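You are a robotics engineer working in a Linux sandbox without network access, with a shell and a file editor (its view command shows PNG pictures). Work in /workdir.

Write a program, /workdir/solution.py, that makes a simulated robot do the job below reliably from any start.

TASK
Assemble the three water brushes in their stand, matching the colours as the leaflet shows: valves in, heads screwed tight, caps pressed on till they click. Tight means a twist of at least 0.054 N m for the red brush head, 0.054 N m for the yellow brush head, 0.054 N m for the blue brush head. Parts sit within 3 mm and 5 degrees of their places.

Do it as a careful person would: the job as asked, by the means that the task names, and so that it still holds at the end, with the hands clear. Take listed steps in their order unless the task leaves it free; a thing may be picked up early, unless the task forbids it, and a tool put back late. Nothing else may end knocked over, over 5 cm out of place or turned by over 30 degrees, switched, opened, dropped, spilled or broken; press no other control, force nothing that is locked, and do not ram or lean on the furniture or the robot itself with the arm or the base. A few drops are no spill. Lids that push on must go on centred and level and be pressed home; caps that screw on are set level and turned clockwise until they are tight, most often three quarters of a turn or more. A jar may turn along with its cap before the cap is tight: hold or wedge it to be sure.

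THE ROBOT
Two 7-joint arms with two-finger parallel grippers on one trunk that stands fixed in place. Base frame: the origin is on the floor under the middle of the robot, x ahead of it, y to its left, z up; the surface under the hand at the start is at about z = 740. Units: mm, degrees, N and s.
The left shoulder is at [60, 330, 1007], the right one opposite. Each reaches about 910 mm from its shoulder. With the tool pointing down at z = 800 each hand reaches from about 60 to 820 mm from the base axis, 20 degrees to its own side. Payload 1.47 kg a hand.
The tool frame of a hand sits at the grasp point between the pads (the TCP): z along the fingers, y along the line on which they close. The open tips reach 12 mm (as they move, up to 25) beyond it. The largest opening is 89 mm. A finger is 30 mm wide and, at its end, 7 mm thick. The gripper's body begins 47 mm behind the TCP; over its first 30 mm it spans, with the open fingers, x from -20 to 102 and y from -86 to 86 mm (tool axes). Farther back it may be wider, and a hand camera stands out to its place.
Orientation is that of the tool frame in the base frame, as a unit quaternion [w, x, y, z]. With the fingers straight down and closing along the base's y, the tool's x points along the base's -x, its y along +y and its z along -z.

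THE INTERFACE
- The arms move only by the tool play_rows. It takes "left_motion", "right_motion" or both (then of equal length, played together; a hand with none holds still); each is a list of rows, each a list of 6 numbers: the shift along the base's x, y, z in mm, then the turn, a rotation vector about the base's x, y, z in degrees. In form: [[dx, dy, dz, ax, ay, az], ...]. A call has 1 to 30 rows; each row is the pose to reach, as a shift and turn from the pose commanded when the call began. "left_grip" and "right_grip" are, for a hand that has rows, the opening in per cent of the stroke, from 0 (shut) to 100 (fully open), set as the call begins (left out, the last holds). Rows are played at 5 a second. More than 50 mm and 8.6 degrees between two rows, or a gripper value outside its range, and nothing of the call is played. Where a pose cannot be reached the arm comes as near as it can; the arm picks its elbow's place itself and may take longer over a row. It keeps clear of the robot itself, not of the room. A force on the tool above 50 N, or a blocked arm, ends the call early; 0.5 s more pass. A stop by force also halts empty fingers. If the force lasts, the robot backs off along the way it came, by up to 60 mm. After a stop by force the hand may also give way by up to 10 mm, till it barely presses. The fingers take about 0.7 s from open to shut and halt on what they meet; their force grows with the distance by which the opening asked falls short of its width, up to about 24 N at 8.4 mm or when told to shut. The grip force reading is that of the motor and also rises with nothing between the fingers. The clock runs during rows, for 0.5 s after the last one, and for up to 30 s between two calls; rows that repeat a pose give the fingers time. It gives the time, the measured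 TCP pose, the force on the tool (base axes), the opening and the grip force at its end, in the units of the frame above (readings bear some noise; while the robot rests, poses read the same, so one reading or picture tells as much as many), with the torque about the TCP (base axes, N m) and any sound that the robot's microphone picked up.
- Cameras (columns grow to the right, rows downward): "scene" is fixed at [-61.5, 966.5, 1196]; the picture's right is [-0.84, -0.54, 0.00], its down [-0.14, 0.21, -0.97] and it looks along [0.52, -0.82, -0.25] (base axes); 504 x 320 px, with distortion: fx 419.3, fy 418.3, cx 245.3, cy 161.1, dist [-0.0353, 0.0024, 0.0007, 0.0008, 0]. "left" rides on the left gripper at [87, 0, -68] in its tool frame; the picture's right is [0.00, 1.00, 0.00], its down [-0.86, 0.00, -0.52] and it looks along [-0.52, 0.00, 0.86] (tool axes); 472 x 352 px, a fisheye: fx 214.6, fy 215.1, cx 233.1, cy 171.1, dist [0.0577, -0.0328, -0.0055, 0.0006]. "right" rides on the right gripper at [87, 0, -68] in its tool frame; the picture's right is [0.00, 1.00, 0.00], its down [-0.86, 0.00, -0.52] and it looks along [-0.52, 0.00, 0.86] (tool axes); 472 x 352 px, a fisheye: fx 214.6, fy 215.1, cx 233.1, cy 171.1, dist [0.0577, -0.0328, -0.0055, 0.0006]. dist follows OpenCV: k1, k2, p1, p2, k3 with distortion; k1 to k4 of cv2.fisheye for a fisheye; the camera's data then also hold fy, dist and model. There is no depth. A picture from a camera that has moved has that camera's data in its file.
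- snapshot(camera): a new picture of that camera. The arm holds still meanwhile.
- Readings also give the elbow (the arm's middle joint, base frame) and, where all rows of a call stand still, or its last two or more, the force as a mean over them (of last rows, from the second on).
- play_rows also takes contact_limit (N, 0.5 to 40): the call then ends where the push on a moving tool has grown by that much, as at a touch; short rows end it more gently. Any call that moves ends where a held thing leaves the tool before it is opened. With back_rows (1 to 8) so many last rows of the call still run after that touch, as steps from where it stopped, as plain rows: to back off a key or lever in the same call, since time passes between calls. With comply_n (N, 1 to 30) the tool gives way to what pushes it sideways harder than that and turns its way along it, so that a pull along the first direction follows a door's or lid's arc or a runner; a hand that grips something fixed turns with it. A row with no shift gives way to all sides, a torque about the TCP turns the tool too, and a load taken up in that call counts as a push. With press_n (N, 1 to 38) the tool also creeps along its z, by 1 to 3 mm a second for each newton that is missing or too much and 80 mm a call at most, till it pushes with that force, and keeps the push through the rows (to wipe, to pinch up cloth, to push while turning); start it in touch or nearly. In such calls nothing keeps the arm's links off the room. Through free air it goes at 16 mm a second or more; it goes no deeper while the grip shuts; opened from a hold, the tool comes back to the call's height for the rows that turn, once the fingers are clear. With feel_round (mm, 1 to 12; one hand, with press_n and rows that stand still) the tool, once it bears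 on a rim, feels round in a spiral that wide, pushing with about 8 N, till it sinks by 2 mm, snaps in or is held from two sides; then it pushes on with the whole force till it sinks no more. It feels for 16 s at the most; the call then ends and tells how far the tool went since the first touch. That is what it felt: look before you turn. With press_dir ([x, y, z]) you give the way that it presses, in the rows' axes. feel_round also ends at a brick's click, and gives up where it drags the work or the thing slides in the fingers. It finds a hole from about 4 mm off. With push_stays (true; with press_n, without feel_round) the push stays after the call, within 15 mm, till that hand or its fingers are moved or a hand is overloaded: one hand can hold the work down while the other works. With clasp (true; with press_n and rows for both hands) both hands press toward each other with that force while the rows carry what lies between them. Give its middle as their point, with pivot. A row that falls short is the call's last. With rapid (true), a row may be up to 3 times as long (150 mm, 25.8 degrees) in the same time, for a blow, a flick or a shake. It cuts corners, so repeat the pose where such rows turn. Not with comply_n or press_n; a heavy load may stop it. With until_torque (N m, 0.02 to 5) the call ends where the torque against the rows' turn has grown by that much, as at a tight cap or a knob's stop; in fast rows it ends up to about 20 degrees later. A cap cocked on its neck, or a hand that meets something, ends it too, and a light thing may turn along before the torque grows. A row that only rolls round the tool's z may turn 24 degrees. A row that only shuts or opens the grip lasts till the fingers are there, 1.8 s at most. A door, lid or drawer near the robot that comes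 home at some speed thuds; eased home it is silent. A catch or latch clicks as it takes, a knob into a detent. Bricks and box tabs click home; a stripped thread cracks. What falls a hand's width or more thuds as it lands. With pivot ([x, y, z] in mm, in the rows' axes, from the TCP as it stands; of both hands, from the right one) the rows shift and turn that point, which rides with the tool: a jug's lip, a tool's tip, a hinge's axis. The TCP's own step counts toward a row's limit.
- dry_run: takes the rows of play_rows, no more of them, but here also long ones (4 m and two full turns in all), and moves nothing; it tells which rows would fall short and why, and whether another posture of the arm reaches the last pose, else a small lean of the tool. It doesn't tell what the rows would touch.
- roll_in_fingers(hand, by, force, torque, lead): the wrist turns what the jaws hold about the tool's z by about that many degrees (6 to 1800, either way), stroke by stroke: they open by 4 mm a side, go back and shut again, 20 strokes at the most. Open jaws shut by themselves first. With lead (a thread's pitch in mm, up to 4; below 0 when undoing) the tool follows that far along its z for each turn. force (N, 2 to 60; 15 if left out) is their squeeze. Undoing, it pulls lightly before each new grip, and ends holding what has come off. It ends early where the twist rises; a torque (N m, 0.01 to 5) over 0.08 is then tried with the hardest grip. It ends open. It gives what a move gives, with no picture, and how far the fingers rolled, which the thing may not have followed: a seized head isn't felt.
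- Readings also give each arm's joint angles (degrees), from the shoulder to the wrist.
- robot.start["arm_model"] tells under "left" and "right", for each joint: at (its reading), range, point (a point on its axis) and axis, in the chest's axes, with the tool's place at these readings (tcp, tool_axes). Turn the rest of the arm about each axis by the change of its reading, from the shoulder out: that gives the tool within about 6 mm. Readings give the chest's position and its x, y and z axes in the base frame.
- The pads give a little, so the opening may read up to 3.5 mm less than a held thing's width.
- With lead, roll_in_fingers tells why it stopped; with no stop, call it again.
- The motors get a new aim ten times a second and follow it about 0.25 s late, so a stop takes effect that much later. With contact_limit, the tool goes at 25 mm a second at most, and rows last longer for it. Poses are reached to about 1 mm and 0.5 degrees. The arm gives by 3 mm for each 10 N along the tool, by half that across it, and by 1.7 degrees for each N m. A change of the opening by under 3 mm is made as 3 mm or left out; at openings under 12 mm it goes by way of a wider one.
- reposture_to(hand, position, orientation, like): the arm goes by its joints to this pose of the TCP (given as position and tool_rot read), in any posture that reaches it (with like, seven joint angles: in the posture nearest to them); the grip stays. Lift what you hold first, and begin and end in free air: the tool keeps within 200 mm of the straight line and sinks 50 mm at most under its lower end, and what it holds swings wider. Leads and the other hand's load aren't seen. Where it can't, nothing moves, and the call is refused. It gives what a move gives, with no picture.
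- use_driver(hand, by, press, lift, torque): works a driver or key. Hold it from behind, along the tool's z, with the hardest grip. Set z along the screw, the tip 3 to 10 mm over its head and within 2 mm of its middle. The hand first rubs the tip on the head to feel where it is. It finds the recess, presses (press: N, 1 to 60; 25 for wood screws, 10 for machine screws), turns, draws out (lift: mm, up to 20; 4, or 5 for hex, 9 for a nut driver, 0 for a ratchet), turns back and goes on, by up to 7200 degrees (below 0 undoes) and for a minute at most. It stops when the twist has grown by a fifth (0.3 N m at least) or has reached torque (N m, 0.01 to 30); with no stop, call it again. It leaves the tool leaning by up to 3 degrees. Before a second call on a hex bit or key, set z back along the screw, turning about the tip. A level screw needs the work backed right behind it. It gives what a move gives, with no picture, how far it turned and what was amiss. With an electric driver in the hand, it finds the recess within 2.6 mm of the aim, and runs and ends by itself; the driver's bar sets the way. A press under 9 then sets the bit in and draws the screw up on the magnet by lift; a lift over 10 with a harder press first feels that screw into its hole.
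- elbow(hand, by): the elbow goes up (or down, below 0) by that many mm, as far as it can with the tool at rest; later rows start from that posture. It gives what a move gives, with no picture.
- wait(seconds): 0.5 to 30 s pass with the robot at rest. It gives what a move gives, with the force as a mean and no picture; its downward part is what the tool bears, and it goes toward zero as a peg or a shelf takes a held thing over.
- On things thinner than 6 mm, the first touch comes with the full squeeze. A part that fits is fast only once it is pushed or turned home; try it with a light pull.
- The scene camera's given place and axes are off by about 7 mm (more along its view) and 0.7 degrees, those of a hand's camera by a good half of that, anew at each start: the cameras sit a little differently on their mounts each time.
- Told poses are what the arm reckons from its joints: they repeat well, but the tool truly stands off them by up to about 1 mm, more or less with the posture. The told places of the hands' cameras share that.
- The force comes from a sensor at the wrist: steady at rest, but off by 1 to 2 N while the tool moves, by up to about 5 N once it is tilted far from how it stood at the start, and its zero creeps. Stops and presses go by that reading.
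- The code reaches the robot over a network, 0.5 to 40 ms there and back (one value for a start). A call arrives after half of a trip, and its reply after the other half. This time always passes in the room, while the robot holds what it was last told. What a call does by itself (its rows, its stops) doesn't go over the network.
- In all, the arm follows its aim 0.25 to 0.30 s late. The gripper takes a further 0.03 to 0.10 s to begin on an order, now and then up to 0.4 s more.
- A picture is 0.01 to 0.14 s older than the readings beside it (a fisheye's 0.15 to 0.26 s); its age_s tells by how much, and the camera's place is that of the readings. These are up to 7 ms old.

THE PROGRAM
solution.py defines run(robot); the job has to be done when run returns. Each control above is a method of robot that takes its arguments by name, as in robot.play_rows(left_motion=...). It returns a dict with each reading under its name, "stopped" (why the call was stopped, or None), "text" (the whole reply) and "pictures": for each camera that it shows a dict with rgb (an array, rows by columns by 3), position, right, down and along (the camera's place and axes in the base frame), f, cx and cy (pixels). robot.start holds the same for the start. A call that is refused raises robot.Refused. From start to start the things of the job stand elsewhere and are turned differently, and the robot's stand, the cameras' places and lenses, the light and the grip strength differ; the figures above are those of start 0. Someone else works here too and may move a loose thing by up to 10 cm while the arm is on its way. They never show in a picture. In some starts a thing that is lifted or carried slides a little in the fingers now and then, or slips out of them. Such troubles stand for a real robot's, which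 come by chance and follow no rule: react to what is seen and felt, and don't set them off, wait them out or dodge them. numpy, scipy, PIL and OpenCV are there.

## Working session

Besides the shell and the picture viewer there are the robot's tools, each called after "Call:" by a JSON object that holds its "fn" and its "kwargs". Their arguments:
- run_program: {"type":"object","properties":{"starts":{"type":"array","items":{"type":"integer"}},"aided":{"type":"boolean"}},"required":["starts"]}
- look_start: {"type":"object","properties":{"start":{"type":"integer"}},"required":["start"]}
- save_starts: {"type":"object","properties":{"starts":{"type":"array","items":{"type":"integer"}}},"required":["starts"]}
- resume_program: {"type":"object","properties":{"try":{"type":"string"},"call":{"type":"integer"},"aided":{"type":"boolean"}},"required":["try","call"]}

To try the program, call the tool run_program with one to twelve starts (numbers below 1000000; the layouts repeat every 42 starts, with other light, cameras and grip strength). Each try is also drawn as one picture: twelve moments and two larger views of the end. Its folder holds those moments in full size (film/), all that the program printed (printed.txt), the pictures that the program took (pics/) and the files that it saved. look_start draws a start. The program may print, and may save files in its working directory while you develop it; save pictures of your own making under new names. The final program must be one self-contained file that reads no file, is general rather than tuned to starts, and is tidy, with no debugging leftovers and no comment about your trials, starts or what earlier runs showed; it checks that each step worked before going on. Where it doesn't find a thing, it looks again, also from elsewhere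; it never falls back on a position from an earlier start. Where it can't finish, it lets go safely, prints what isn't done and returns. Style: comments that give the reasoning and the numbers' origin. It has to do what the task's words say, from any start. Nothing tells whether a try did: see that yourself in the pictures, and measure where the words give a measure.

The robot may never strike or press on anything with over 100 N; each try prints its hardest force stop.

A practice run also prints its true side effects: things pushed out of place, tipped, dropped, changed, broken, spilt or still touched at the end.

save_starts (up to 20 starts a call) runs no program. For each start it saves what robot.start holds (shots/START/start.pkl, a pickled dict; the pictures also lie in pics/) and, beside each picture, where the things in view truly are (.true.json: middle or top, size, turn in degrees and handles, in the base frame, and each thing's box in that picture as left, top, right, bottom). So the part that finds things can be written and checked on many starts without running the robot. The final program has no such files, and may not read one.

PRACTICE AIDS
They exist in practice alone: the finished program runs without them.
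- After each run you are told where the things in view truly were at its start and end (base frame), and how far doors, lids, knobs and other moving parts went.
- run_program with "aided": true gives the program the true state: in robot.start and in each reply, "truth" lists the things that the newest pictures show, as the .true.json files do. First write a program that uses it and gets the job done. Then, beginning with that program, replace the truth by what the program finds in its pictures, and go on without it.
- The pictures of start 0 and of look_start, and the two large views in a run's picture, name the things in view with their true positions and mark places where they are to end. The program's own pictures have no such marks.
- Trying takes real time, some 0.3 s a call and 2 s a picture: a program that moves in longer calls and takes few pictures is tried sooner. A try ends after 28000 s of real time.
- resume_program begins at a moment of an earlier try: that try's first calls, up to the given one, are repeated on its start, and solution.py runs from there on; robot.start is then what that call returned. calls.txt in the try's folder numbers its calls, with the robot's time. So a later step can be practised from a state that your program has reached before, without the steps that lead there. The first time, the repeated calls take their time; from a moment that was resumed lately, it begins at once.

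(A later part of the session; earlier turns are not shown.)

```bash
cd /workdir && ls -la . src tools exp && wc -l src/*.py
```

```text
.:
total 108
drwxr-xr-x 10 agent agent  4096 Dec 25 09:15 .
drwxr-xr-x 22 root  root   4096 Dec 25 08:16 ..
drwxr-xr-x  2 agent agent  4096 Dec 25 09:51 exp
drwxr-xr-x  2 agent agent  4096 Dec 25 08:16 pics
drwxr-xr-x 28 agent agent  4096 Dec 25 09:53 runs
drwxr-xr-x 48 agent agent  4096 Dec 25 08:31 shots
-rw-r--r--  1 agent agent 62607 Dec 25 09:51 solution.py
drwxr-xr-x  2 agent agent  4096 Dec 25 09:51 src
drwxr-xr-x  3 agent agent  4096 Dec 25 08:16 start0
drwxr-xr-x  2 agent agent  4096 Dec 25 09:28 tools
drwxr-xr-x  2 agent agent  4096 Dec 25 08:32 v

exp:
total 64
drwxr-xr-x  2 agent agent 4096 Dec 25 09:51 .
drwxr-xr-x 10 agent agent 4096 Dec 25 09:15 ..
-rw-r--r--  1 agent agent 2827 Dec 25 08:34 base.py
-rw-r--r--  1 agent agent 1583 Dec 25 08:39 cam.py
-rw-r--r--  1 agent agent 1684 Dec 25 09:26 col.py
-rw-r--r--  1 agent agent 3133 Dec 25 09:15 collect.py
-rw-r--r--  1 agent agent  863 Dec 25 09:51 collect2.py
-rw-r--r--  1 agent agent 1185 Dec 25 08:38 kin.py
-rw-r--r--  1 agent agent 3061 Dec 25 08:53 more.py
-rw-r--r--  1 agent agent  253 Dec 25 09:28 t1.py
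-rw-r--r--  1 agent agent 1654 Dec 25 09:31 t2.py
-rw-r--r--  1 agent agent 1025 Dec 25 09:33 t3.py
-rw-r--r--  1 agent agent  733 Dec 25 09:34 t4.py
-rw-r--r--  1 agent agent  260 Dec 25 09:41 t5.py
-rw-r--r--  1 agent agent 1190 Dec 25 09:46 t6.py
-rw-r--r--  1 agent agent 1691 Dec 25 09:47 t7.py

src:
total 84
drwxr-xr-x  2 agent agent  4096 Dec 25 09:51 .
drwxr-xr-x 10 agent agent  4096 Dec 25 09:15 ..
-rw-r--r--  1 agent agent  3815 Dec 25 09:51 a_base.py
-rw-r--r--  1 agent agent  7214 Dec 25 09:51 b_world.py
-rw-r--r--  1 agent agent  5956 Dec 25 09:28 c_arm.py
-rw-r--r--  1 agent agent 10541 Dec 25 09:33 d_motion.py
-rw-r--r--  1 agent agent  5051 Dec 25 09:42 e_view.py
-rw-r--r--  1 agent agent  5564 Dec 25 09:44 f_fit.py
-rw-r--r--  1 agent agent 10009 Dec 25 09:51 g_find.py
-rw-r--r--  1 agent agent 10912 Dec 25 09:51 h_parts.py
-rw-r--r--  1 agent agent  2682 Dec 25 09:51 j_survey.py

tools:
total 52
drwxr-xr-x  2 agent agent 4096 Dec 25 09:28 .
drwxr-xr-x 10 agent agent 4096 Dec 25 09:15 ..
-rw-r--r--  1 agent agent 4352 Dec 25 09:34 dev.py
-rw-r--r--  1 agent agent  911 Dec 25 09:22 dump.py
-rw-r--r--  1 agent agent 1950 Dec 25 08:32 layouts.py
-rw-r--r--  1 agent agent 8656 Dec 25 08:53 lib0.py
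-rw-r--r--  1 agent agent  581 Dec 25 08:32 mont.py
-rw-r--r--  1 agent agent  706 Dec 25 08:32 truth.py
-rw-r--r--  1 agent agent  259 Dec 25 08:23 up.py
-rw-r--r--  1 agent agent  843 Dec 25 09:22 zoom.py
  117 src/a_base.py
  157 src/b_world.py
  113 src/c_arm.py
  224 src/d_motion.py
   98 src/e_view.py
   93 src/f_fit.py
  175 src/g_find.py
  183 src/h_parts.py
   61 src/j_survey.py
 1221 total
```

```bash
cd /workdir && cat src/a_base.py src/b_world.py
```

```text
"""Assembles three water brushes in their stand, in the leaflet's order: barrels, valves, heads, caps.

Lengths are in mm and angles in degrees, in the base frame unless said otherwise.
"""
import itertools

import cv2
import numpy as np
from scipy.optimize import least_squares
from scipy.spatial.transform import Rotation

HANDS = ("left", "right")
COLOURS = ("red", "yellow", "blue")
X, Y, Z = np.eye(3)

# Sizes of the things, measured on rectified close-up pictures and by touch.
TABLE = 740.0
BOARD_TOP = TABLE + 9
STAND_SIZE = np.array([176.0, 72.0, 36.0])
STAND_TOP = TABLE + STAND_SIZE[2]
SOCKET_SIZE = np.array([21.0, 16.0])
SOCKET_DEPTH = 28.0
SOCKET_PITCH = 56.0
DOT_OFFSET = 25.0          # from a socket to its coloured dot
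DOT_RADIUS = 7.5
DOT_HEIGHT = 0.5           # the dots are stickers that stand a little proud
STAND_OFFSET = 4.0         # from the row of sockets to the stand's middle, toward the dots
LEAFLET_SIZE = np.array([420.0, 297.0])
LEAFLET_LEAN = 27.0

# The parts as convex pieces: a material ("own" is the part's colour) and (height, radius) pairs, counted from the end
# that goes down. The barrel's flat body is given apart; only its neck is round.
BARREL_BODY = np.array([20.0, 15.0, 90.5])
SHAPES = {
    "barrel": [("own", [(90, 6.5), (102, 6.5)])],
    "valve": [("dark", [(0, 2.3), (1.8, 3.6), (10, 3.6)]), ("dark", [(10, 5.7), (19.3, 5.7), (20, 5)]), ("dark", [(20, 1.7), (22, 1.7)])],
    "head": [("own", [(0, 10), (26.5, 10)]), (None, [(26.5, 7.7), (36, 7.7), (44, 3.4)]), (None, [(44, 3.2), (48, 3.6), (60, 0.5)])],
    "cap": [("own", [(0, 9.5), (47.5, 9.6), (49, 8.6)])],
}
LENGTH = {kind: shape[-1][1][-1][0] for kind, shape in SHAPES.items()}
MIDDLE = {"barrel": 51.0, "valve": 13.0, "head": 13.25, "cap": 24.5}   # of the piece that shows the part's colour


class Trouble(Exception):
    """A step did not work out; the caller looks again or gives up."""


def unit(v):
    v = np.asarray(v, float)
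    return v / np.sqrt((v * v).sum(axis=-1, keepdims=True))


def turn(axis, degrees):
    return cv2.Rodrigues(np.radians(degrees) * np.asarray(axis, float))[0]


def turn_between(R_from, R_to):
    """The rotation vector, in degrees about the base's axes, that takes one orientation to the other."""
    return Rotation.from_matrix(R_to @ R_from.T).as_rotvec(degrees=True)


def heading(degrees):
    return turn(Z, degrees)[:, 0]


def heading_of(v):
    return float(np.degrees(np.arctan2(v[1], v[0])))


def angle(u, v):
    return float(np.degrees(np.arccos(np.clip(unit(u) @ unit(v), -1, 1))))


def frame(z, x_near):
    """Axes with the given z, and with x as near to x_near as it can be."""
    z = unit(z)
    x = unit(x_near - z * (x_near @ z))
    return np.column_stack([x, np.cross(z, x), z])


def grid(*ranges):
    return np.array(list(itertools.product(*ranges)), float)


class Pose:
    """A place p and axes R (as columns)."""

    def __init__(self, p, R):
        self.p, self.R = np.asarray(p, float), np.asarray(R, float)

    def __call__(self, local):
        return np.asarray(local, float) @ self.R.T + self.p

    def __matmul__(self, other):
        return Pose(self(other.p), self.R @ other.R)

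    def __add__(self, shift):
        return Pose(self.p + shift, self.R)

    def local(self, points):
        return (np.asarray(points, float) - self.p) @ self.R

    def inverse(self):
        return Pose(-self.p @ self.R, self.R.T)

    def nudged(self, change):
        """Shifted by change[:3] and turned by change[3:] (degrees), both in its own axes."""
        return self @ Pose(change[:3], turn(change[3:], 1.0))

    def toward(self, other, share):
        return Pose(self.p + share * (other.p - self.p), turn(turn_between(self.R, other.R), share) @ self.R)

    @property
    def axis(self):
        return self.R[:, 2]


# ---------------------------------------------------------------- what stands on the table

class Solid:
    """A box, or a cylinder along its z, by its middle and half sizes."""

    def __init__(self, pose, half, round_=False):
        self.pose, self.half, self.round = pose, np.array(half, float), round_

    def distance(self, points):
        q = np.abs(self.pose.local(points))
        if self.round:
            q = np.column_stack([np.hypot(q[:, 0], q[:, 1]), q[:, 2]]) - self.half[1:]
        else:
            q = q - self.half
        return np.linalg.norm(np.maximum(q, 0), axis=1) + np.minimum(q.max(axis=1), 0)

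    def blocks(self, points, eye):
        """Which points the solid, taken as a box, hides from the eye. Points on its near faces are not hidden."""
        start = self.pose.local(eye)
        way = self.pose.local(points) - start + 1e-9
        a, b = (-self.half - start) / way, (self.half - start) / way
        enter, leave = np.minimum(a, b).max(axis=1), np.maximum(a, b).min(axis=1)
        return (enter < leave) & (enter < 0.99) & (leave > 0)


def block(pose, middle, size, round_=False):
    return Solid(Pose(pose(middle), pose.R), np.array(size) / 2, round_)


def ring(radius, z=0.0, x=0.0, y=0.0):
    around = np.arange(24) * np.pi / 12
    return np.column_stack([x + radius * np.cos(around), y + radius * np.sin(around), np.full(24, z)])


def corners(middle, size):
    return np.array(middle) + grid(*[(-0.5, 0.5)] * 3) * size


class Part:
    """A barrel, valve, head or cap. Its pose sits on the end that goes down, with z toward the other end."""

    def __init__(self, kind, colour, pose):
        self.kind, self.colour, self.pose = kind, colour, pose

    def __str__(self):
        return self.kind if self.kind == "valve" else f"{self.colour} {self.kind}"

    def at(self, pose):
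        return Part(self.kind, self.colour, pose)

    @property
    def middle(self):
        """The middle of the piece that shows the part's colour."""
        return self.pose(MIDDLE[self.kind] * Z)

    def pieces(self):
        """Convex pieces, as (vertices in the part's axes, material)."""
        out = [(np.vstack([ring(radius, z) for z, radius in profile]), self.colour if material == "own" else material)
               for material, profile in SHAPES[self.kind]]
        if self.kind == "barrel":   # its long edges are rounded by 4.5 mm, its ends by 3 mm
            x, y, half = BARREL_BODY / 2 - [4.5, 4.5, 0]
            body = [ring(radius, half + end * (half - short), sx * x, sy * y)[::2]
                    for sx, sy, end in grid(*[(-1, 1)] * 3) for radius, short in ((4.5, 3), (3.6, 0.9), (1.5, 0))]
            out.append((np.vstack(body), self.colour))
        return out

    def solids(self):
        out = []
        for _, profile in SHAPES[self.kind]:
            (bottom, _), (top, radius) = np.min(profile, axis=0), np.max(profile, axis=0)
            out.append(block(self.pose, [0, 0, (bottom + top) / 2], [2 * radius, 2 * radius, top - bottom], True))
        if self.kind == "barrel":
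            out.append(block(self.pose, [0, 0, BARREL_BODY[2] / 2], BARREL_BODY))
        return out

    def balls(self):
        """Rows of (x, y, z, radius) that cover the part."""
        along = np.linspace(6, LENGTH[self.kind] - 6, 6)
        return np.column_stack([self.pose(np.outer(along, Z)), np.full(6, 7.0 if self.kind == "valve" else 11.0)])


class Board:
    """A parts board, by the middle of its top: it carries either two rails and a bar, or six pegs."""
    SIZE = 200.0
    RAILS = [((-60, 0, 6), (8, 168, 12)), ((-5, 0, 6), (8, 168, 12)), ((75, 0, 7), (24, 160, 14))]
    PEGS = [((x, y, 4), (12, 12, 8)) for x in (-50, 50) for y in (-61, 0, 61)]

    def __init__(self, pose, railed):
        self.pose, self.railed = pose, railed

    def pieces(self):
        tops = [corners(middle, size) for middle, size in self.RAILS] if self.railed else \
            [np.vstack([ring(size[0] / 2, z, x, y) for z in (0, size[2])]) for (x, y, _), size in self.PEGS]
        plate = corners([0, 0, (TABLE - BOARD_TOP) / 2], [self.SIZE, self.SIZE, BOARD_TOP - TABLE])
        return [(plate, "wood")] + [(top, None) for top in tops]

    def solids(self):
        plate = block(self.pose, [0, 0, (TABLE - BOARD_TOP) / 2], [self.SIZE, self.SIZE, BOARD_TOP - TABLE])
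        return [plate] + [block(self.pose, middle, size, not self.railed)
                          for middle, size in (self.RAILS if self.railed else self.PEGS)]


class World:
    """What the robot believes about the table."""

    def __init__(self):
        self.stand = None      # Pose on the middle socket's mouth: x toward the blue socket or the red, y toward the dots
        self.slots = {}        # colour -> x of its socket in the stand's axes
        self.leaflet = None    # Pose on the middle of its lower edge: y up the sheet, z out of its face
        self.boards = []
        self.clutter = []      # solids round things that are no part of the job
        self.loose = []        # parts on the table
        self.built = {colour: [] for colour in COLOURS}   # kinds in each socket, from the bottom up
        self.tight = set()     # colours whose head is screwed tight

    def socket(self, colour):
        return Pose(self.stand([self.slots[colour], 0, 0]), self.stand.R)

    def seat(self, kind, colour):
        """Where a part sits when it is home."""
        above_floor = {"barrel": 0, "valve": 92, "head": 90, "cap": 117}[kind]
        return self.socket(colour) + Z * (above_floor - SOCKET_DEPTH)

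    def brush_solids(self, but=None):
        out = []
        for colour, kinds in self.built.items():
            for kind in kinds if colour != but else ():
                # A head that is not yet screwed down stands up to 12 mm higher.
                for lift in (0, 12) if kind == "head" and colour not in self.tight else (0,):
                    out += Part(kind, colour, self.seat(kind, colour) + Z * lift).solids()
        return out

    def fixtures(self):
        out = []
        if self.leaflet is not None:
            out.append(block(self.leaflet, [0, LEAFLET_SIZE[1] / 2, -40], [*LEAFLET_SIZE, 80]))
        if self.stand is not None:
            out.append(block(self.stand, [0, STAND_OFFSET, -STAND_SIZE[2] / 2], STAND_SIZE))
        return out

    def solids(self, skip=(), skip_brush=None):
        things = [solid for thing in self.boards + self.loose if thing not in skip for solid in thing.solids()]
        return things + self.clutter + self.fixtures() + self.brush_solids(but=skip_brush)


def clearance(balls, solids, table=True):
    """The least gap between balls, as rows of (x, y, z, radius), and the solids or the table."""
    centres, radii = balls[:, :3], balls[:, 3]
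    least = float((centres[:, 2] - radii).min() - TABLE) if table else 60.0
    low, high = (centres - radii[:, None]).min(axis=0), (centres + radii[:, None]).max(axis=0)
    for solid in solids:
        reach = np.abs(solid.pose.R) @ solid.half
        if np.maximum(low - solid.pose.p - reach, solid.pose.p - reach - high).max() < least:
            least = min(least, float((solid.distance(centres) - radii).min()))
    return least
```

```bash
cd /workdir && cat src/c_arm.py src/d_motion.py
```

```text
# ---------------------------------------------------------------- the robot's shape and joints

STROKE = 88.8
FINGER_HALF_WIDTH = 15.0


def tip_depth(opening):
    """How far the fingertips reach beyond the TCP: they swing on 55 mm links, 12 mm when open and 25 at most."""
    return np.sqrt(55.0 ** 2 - (opening / 2 - 9) ** 2) - 30


def finger_balls(opening):
    """Points on both fingers, in tool axes: 7 mm thick over the last 12 mm, and 13 mm thick behind that."""
    across = np.linspace(-FINGER_HALF_WIDTH, FINGER_HALF_WIDTH, 9)
    outline = [(0, 0), (3.5, 0), (7, 0), (0, 6), (7, 6), (0, 12), (7, 12), (13, 12), (0, 20), (13, 20),
               (0, 30), (13, 30), (0, 45), (13, 45)]
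    return np.array([(x, side * (opening / 2 + out), tip_depth(opening) - back, 0)
                     for x in across for side in (-1, 1) for out, back in outline])


def palm_balls(opening):
    """The rest of the hand, as the other hand's camera shows it: knuckles, body, a box on its back, the camera."""
    tip = tip_depth(opening)
    balls = [(x, side * (opening / 2 + out), tip - back, 9) for side in (-1, 1)
             for x, out, back in ((0, 16, 52), (0, 28, 63), (0, 38, 70), (0, 46, 75), (-8, 7, 58), (8, 7, 58))]
    balls += [(x, y, -63, 14) for x in (-12, 12) for y in (-42, -21, 0, 21, 42)]
    balls += [(0, y, z, r) for y in (-26, 0, 26) for z, r in ((-85, 31), (-115, 36), (-150, 39))]
    balls += [(-46, y, z, 18) for y in (-9, 9) for z in (-100, -120)]
    balls += [(96, 0, -88, 24), (68, 0, -110, 12), (0, 0, -190, 56), (0, 0, -245, 48)]
    return np.array(balls, float)


def finger_boxes(opening):
    """Corners of the convex pieces that hide part of the hand's own picture: tips, fingers, knuckles and links."""
    tip, half = tip_depth(opening), opening / 2
    spans = [((-15, 15), (half, half + 7), (tip - 12, tip)), ((-15, 15), (half, half + 13), (tip - 48, tip - 12)),
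             ((-18, 18), (half, half + 19), (tip - 64, tip - 46)), ((-9, 9), (half, half + 34), (tip - 80, tip - 55)),
             ((-9, 9), (half, half + 54), (tip - 85, tip - 68))]
    return [grid(*span) * [1, side, 1] for span in spans for side in (-1, 1)]


def placed(balls, pose):
    return np.column_stack([pose(balls[:, :3]), balls[:, 3]])


class Arm:
    """Forward and inverse kinematics from the robot's own description of its joints."""

    def __init__(self, model, chest):
        self.at, self.range = np.array(model["at"]), np.array(model["range"])
        self.points, self.axes = np.array(model["point"]) + chest, unit(model["axis"])
        self.tool = Pose(np.array(model["tcp"]) + chest,
                         Rotation.from_matrix(np.array(model["tool_axes"]).T).as_matrix())

    def chain(self, joints):
        """The tool's pose, and each joint's point and axis."""
        R, shift, points, axes = np.eye(3), np.zeros(3), np.empty((7, 3)), np.empty((7, 3))
        for i, change in enumerate(joints - self.at):
            points[i], axes[i] = R @ self.points[i] + shift, R @ self.axes[i]
            R = R @ turn(self.axes[i], change)
            shift = points[i] - R @ self.points[i]
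        return Pose(shift, R) @ self.tool, points, axes

    def solve(self, pose, seed, margin=6.0):
        """Joints near the seed that reach the pose (damped least squares; 1 radian counts as 200 mm), or None."""
        joints, best = np.array(seed, float), np.inf
        for step in range(60):
            tool, points, axes = self.chain(joints)
            error = np.r_[pose.p - tool.p, 200 * cv2.Rodrigues(pose.R @ tool.R.T)[0].ravel()]
            size = np.linalg.norm(error)
            if size < 0.3:
                return joints
            if step % 8 == 7:
                if size > 0.9 * best:
                    break
                best = size
            J = np.vstack([np.cross(axes, tool.p - points).T, 200 * axes.T])
            change = J.T @ np.linalg.solve(J @ J.T + 150 * np.eye(6), error * min(1, 130 / size))
            joints = np.clip(joints + np.degrees(change), self.range[:, 0] + margin, self.range[:, 1] - margin)
        return None

    def postures(self, pose, near):
        """Several ways to reach a pose: from the given joints, and from each way that the wrist can fold."""
        to_tool = pose.p - self.points[0]
        seeds = [near]
        for roll, bend in ((0, 60), (0, -40), (-85, 60), (85, 60), (-85, -50), (85, -50)):
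            seed = np.array([heading_of(to_tool) * self.axes[0][2], 25, 0, 100, roll, bend, 0])
            tool, _, axes = self.chain(seed)
            seed[6] = np.degrees(np.arctan2(np.cross(tool.R[:, 0], pose.R[:, 0]) @ axes[6], tool.R[:, 0] @ pose.R[:, 0]))
            seeds.append(seed)
            if abs(seed[6]) > 120:
                seeds.append(np.r_[seed[:6], -np.sign(seed[6]) * 150])
        found = []
        for seed in seeds:
            joints = self.solve(pose, seed, margin=14)
            if joints is not None and all(np.abs(joints - other).max() > 15 for other in found):
                found.append(joints)
        return found

    def strain(self, joints):
        """A cost, in degrees of travel, of postures that leave little room: near a limit, stretched, or elbow low."""
        room = np.minimum(joints - self.range[:, 0], self.range[:, 1] - joints)
        elbow_height = self.chain(joints)[1][3, 2] - self.points[0][2]
        return 4 * np.maximum(35 - room, 0).sum() + 6 * max(45 - joints[3], 0) + 2 * max(60 - elbow_height, 0)

    def balls(self, joints):
        """The links from the shoulder to the wrist. The forearm runs along the fifth axis, off the elbow's line."""
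        _, points, axes = self.chain(joints)
        forearm = points[4] - axes[4] * ((points[4] - points[3]) @ axes[4])
        spans = ((points[1], points[3], 68, 5), (points[3], forearm, 62, 2), (forearm, points[4], 54, 8))
        return np.vstack([np.column_stack([np.linspace(a, b, n), np.full(n, r)]) for a, b, r, n in spans])


# ---------------------------------------------------------------- moving

# The hand camera in tool axes as designed; each run measures how it really sits.
CAMERA = Pose([86.5, 0, -67.7], frame([-0.516, 0, 0.857], Y))
PARK_OUT = 520.0   # an idle hand waits this far to its own side, clear of everything the other one does


class Hand:
    """One arm with its gripper and camera."""

    def __init__(self, cell, name):
        self.cell, self.name = cell, name
        self.side = 1 if name == "left" else -1
        start = cell.robot.start
        self.arm = Arm(start["arm_model"][name], np.array(start["chest position"]))
        self.mount = Pose(np.zeros(3), np.eye(3))   # the camera's true pose in its told pose
        self.bias = np.zeros(3)                     # from where the arm reckons it is to where it is
        self.white = np.ones(3)                     # the table's colour in this camera
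        self.held = None                            # the part in the fingers, in tool axes

    def read(self, what):
        return np.array(self.cell.reply[f"{self.name}_{what}"], float)

    @property
    def told_pose(self):
        w, x, y, z = self.read("tool_rot")
        return Pose(self.read("position"), Rotation.from_quat([x, y, z, w]).as_matrix())

    @property
    def pose(self):
        return self.told_pose + self.bias

    @property
    def joints(self):
        return self.read("joint angles")

    @property
    def opening(self):
        return float(self.read("width"))

    @property
    def other(self):
        return self.cell.hands[HANDS[self.name == "left"]]

    def tool_balls(self, opening=None):
        opening = self.opening if opening is None else opening
        balls = [finger_balls(opening)[::5], palm_balls(opening)]
        return np.vstack(balls + ([self.held.balls()] if self.held else []))

    def room(self, joints, solids, tool_balls):
        """The least gap of the whole arm to the table's things, to the other arm and to its own hand."""
        links, tool = self.arm.balls(joints), placed(tool_balls, self.arm.chain(joints)[0])
        other = np.vstack([self.other.arm.balls(self.other.joints), placed(palm_balls(STROKE), self.other.pose)])
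        mine = np.vstack([links, tool[tool[:, 3] > 12]])
        return min(clearance(np.vstack([links, tool]), solids), gap(mine, other) - 40,
                   gap(tool[tool[:, 2] < 2000][::2], links[:6]))

    def posture(self, pose, solids, near=None, need=8.0, opening=None, tool_balls=None):
        """The cheapest clear posture for a pose as (cost, joints), or None."""
        near = self.joints if near is None else near
        balls = self.tool_balls(opening) if tool_balls is None else tool_balls
        found = [(travel(near, joints) + self.arm.strain(joints), joints) for joints in self.arm.postures(pose, near)]
        for cost, joints in sorted(found, key=lambda option: option[0]):
            if self.room(joints, solids, balls) >= need:
                return cost, joints
        return None

    def route(self, goal, solids):
        """Postures to pass on the way to the goal: wherever the way is tight, it is lifted and drawn inward."""
        balls, way = self.tool_balls(), [self.joints, goal]
        ends = [self.room(joints, solids, balls) for joints in way]
        for _ in range(14):
            worst = (0.0, None, None)
            for i, (a, b) in enumerate(zip(way, way[1:])):
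                count = int(np.abs(b - a).max() / 3) + 2
                for share in np.linspace(0, 1, count + 1)[1:-1]:
                    joints = a + share * (b - a)
                    # 30 mm of room on the way; near an end, no more than that end has, plus a little per degree.
                    need = min(30, *(room - 2 + 0.4 * np.abs(joints - end).max() for room, end in zip(ends, (way[0], goal))))
                    lack = need - self.room(joints, solids, balls)
                    if lack > worst[0]:
                        worst = (lack, i, joints)
            lack, i, joints = worst
            if i is None:
                return way
            tool = self.arm.chain(joints)[0]
            inward = unit(self.arm.points[0] + 330 * X + Y * self.side * 60 - tool.p) * [1, 1, 0]
            options = [self.arm.solve(tool + (lack + 25) * step, joints) for step in (Z, Z + inward, 0.3 * Z + inward)]
            options = [option for option in options if option is not None]
            if not options:
                break
            way.insert(i + 1, max(options, key=lambda option: self.room(option, solids, balls)))
        raise Trouble(f"the {self.name} hand finds no clear way")

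    def go(self, goal, pose=None):
        """Goes by the joints to a posture, round the things on the table."""
        solids = self.cell.world.solids()
        try:
            way = self.route(goal, solids)
        except Trouble:
            self.hops(self.route(self.home(), solids))
            way = self.route(goal, solids)
        self.hops(way, pose)

    def hops(self, way, last_pose=None):
        for joints in way[1:]:
            self.hop(joints, last_pose if joints is way[-1] else None)

    def hop(self, goal, pose=None, depth=0):
        """The robot refuses a swing that sags or bulges much; halves of the same swing do neither."""
        pose = pose or self.arm.chain(goal)[0]
        x, y, z, w = Rotation.from_matrix(pose.R).as_quat().tolist()
        try:
            self.cell.call("reposture_to", hand=self.name, position=(pose.p - self.bias).tolist(), orientation=[w, x, y, z],
                           like=goal.tolist())
        except self.cell.robot.Refused:
            if depth == 3:
                self.glide(pose)
            else:
                self.hop((self.joints + goal) / 2, None, depth + 1)
                self.hop(goal, pose, depth + 1)
        if np.linalg.norm(self.pose.p - pose.p) > 12:
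            raise Trouble(f"the {self.name} hand was held up on its way")

    def home(self, out=330.0):
        """A posture high over the table's near edge, fingers down and forward."""
        pose = Pose([430, self.side * out, 1030], frame(-Z + 0.4 * X, X))
        return self.arm.solve(pose, [0, -10, 0, 120, 0, 50, 0])

    def park(self):
        if self.pose.p[1] * self.side < PARK_OUT - 30:
            self.go(self.home(PARK_OUT))

    def rows(self, rows, opening=None, **options):
        """Plays rows and tells why they stopped, or None."""
        options[f"{self.name}_motion"] = np.asarray(rows, float).tolist()
        if opening is not None:
            options[f"{self.name}_grip"] = float(np.clip(100 * opening / STROKE, 0, 100))
        return self.cell.call("play_rows", **options)["stopped"]

    def glide(self, pose, opening=None, step=35.0, rest=0, **options):
        """A straight move. Rows count from the measured pose, so the servo's steady error drops out."""
        while True:
            now = self.pose
            move = np.r_[pose.p - now.p, turn_between(now.R, pose.R)]
            count = int(max(np.linalg.norm(move[:3]) / step, np.linalg.norm(move[3:]) / 8)) + 1
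            rows = [move * min(1, (i + 1) / count) for i in range(count + rest)]
            stopped = self.rows(rows[:30], opening, **options)
            if stopped or count <= 30:
                return stopped

    def settle(self, pose, within=0.15):
        """Corrects what a move leaves over (up to 1 mm) until the reading is on the pose."""
        for _ in range(4):
            if np.linalg.norm(self.pose.p - pose.p) <= within:
                break
            self.glide(pose, rest=1)

    def grip(self, opening):
        self.rows(np.zeros((1, 6)), opening)

    def reach(self, pose, solids=None):
        """Goes to a pose by whatever way is clear."""
        found = self.posture(pose, self.cell.world.solids() if solids is None else solids, need=3)
        if found is None:
            raise Trouble(f"the {self.name} hand can't reach its place")
        self.go(found[1], pose)

    def picture(self, wait=True):
        """A picture is up to 0.26 s older than the readings, so the arm rests for it first."""
        if wait:
            self.cell.call("wait", seconds=0.5)
        return View(self.cell.robot.snapshot(camera=self.name)["pictures"][self.name], self)

    def viewpoint(self, target, eyes):
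        """The cheapest clear (joints, pose) that has the target in sight from one of the given camera places."""
        solids, now, balls = self.cell.world.solids(), self.pose, self.tool_balls()
        options = []
        for rank, eye in enumerate(eyes):
            ray = unit(target - eye)
            # The fingers hide the picture's lower third, so the target goes in its middle or up to 26 degrees higher.
            for roll, high in itertools.product(range(0, 360, 30), (0, 13, 26)):
                R = frame(ray, X + 0.01 * Y) @ turn(Z, roll) @ turn(X, -high)
                pose = Pose(eye, R) @ CAMERA.inverse()
                if pose.axis[2] < -0.4 and clearance(placed(balls, pose), solids) >= 15:
                    outward = unit((pose.p - self.arm.points[0]) * [1, 1, 0])
                    awkward = angle(pose.axis, 0.3 * outward - Z) + 0.15 * angle(pose.R[:, 0], outward)
                    options.append((30 * rank + awkward + 0.5 * np.linalg.norm(turn_between(now.R, pose.R)), pose))
        for _, pose in sorted(options, key=lambda option: option[0])[:25]:
            found = self.posture(pose, solids, need=15)
            if found:
                return found[1], pose
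        return None

    def look(self, target, eyes):
        found = self.viewpoint(target, eyes)
        if found is None:
            raise Trouble(f"the {self.name} hand finds no place to look from")
        self.go(*found)
        return self.picture()


def gap(balls, others):
    apart = np.linalg.norm(balls[:, None, :3] - others[None, :, :3], axis=2)
    return float((apart - balls[:, None, 3] - others[None, :, 3]).min())


def travel(a, b):
    """The cost of going between two postures; the last joint only spins the hand, so it counts less."""
    return float(np.linalg.norm((a - b) * [1, 1, 1, 1, 1, 1, 0.6]))


class Cell:
    """The robot, its latest readings and its picture of the table."""

    def __init__(self, robot):
        self.robot, self.reply, self.world = robot, robot.start, World()
        self.hands = {name: Hand(self, name) for name in HANDS}

    def call(self, what, **arguments):
        self.reply = getattr(self.robot, what)(**arguments)
        return self.reply
```

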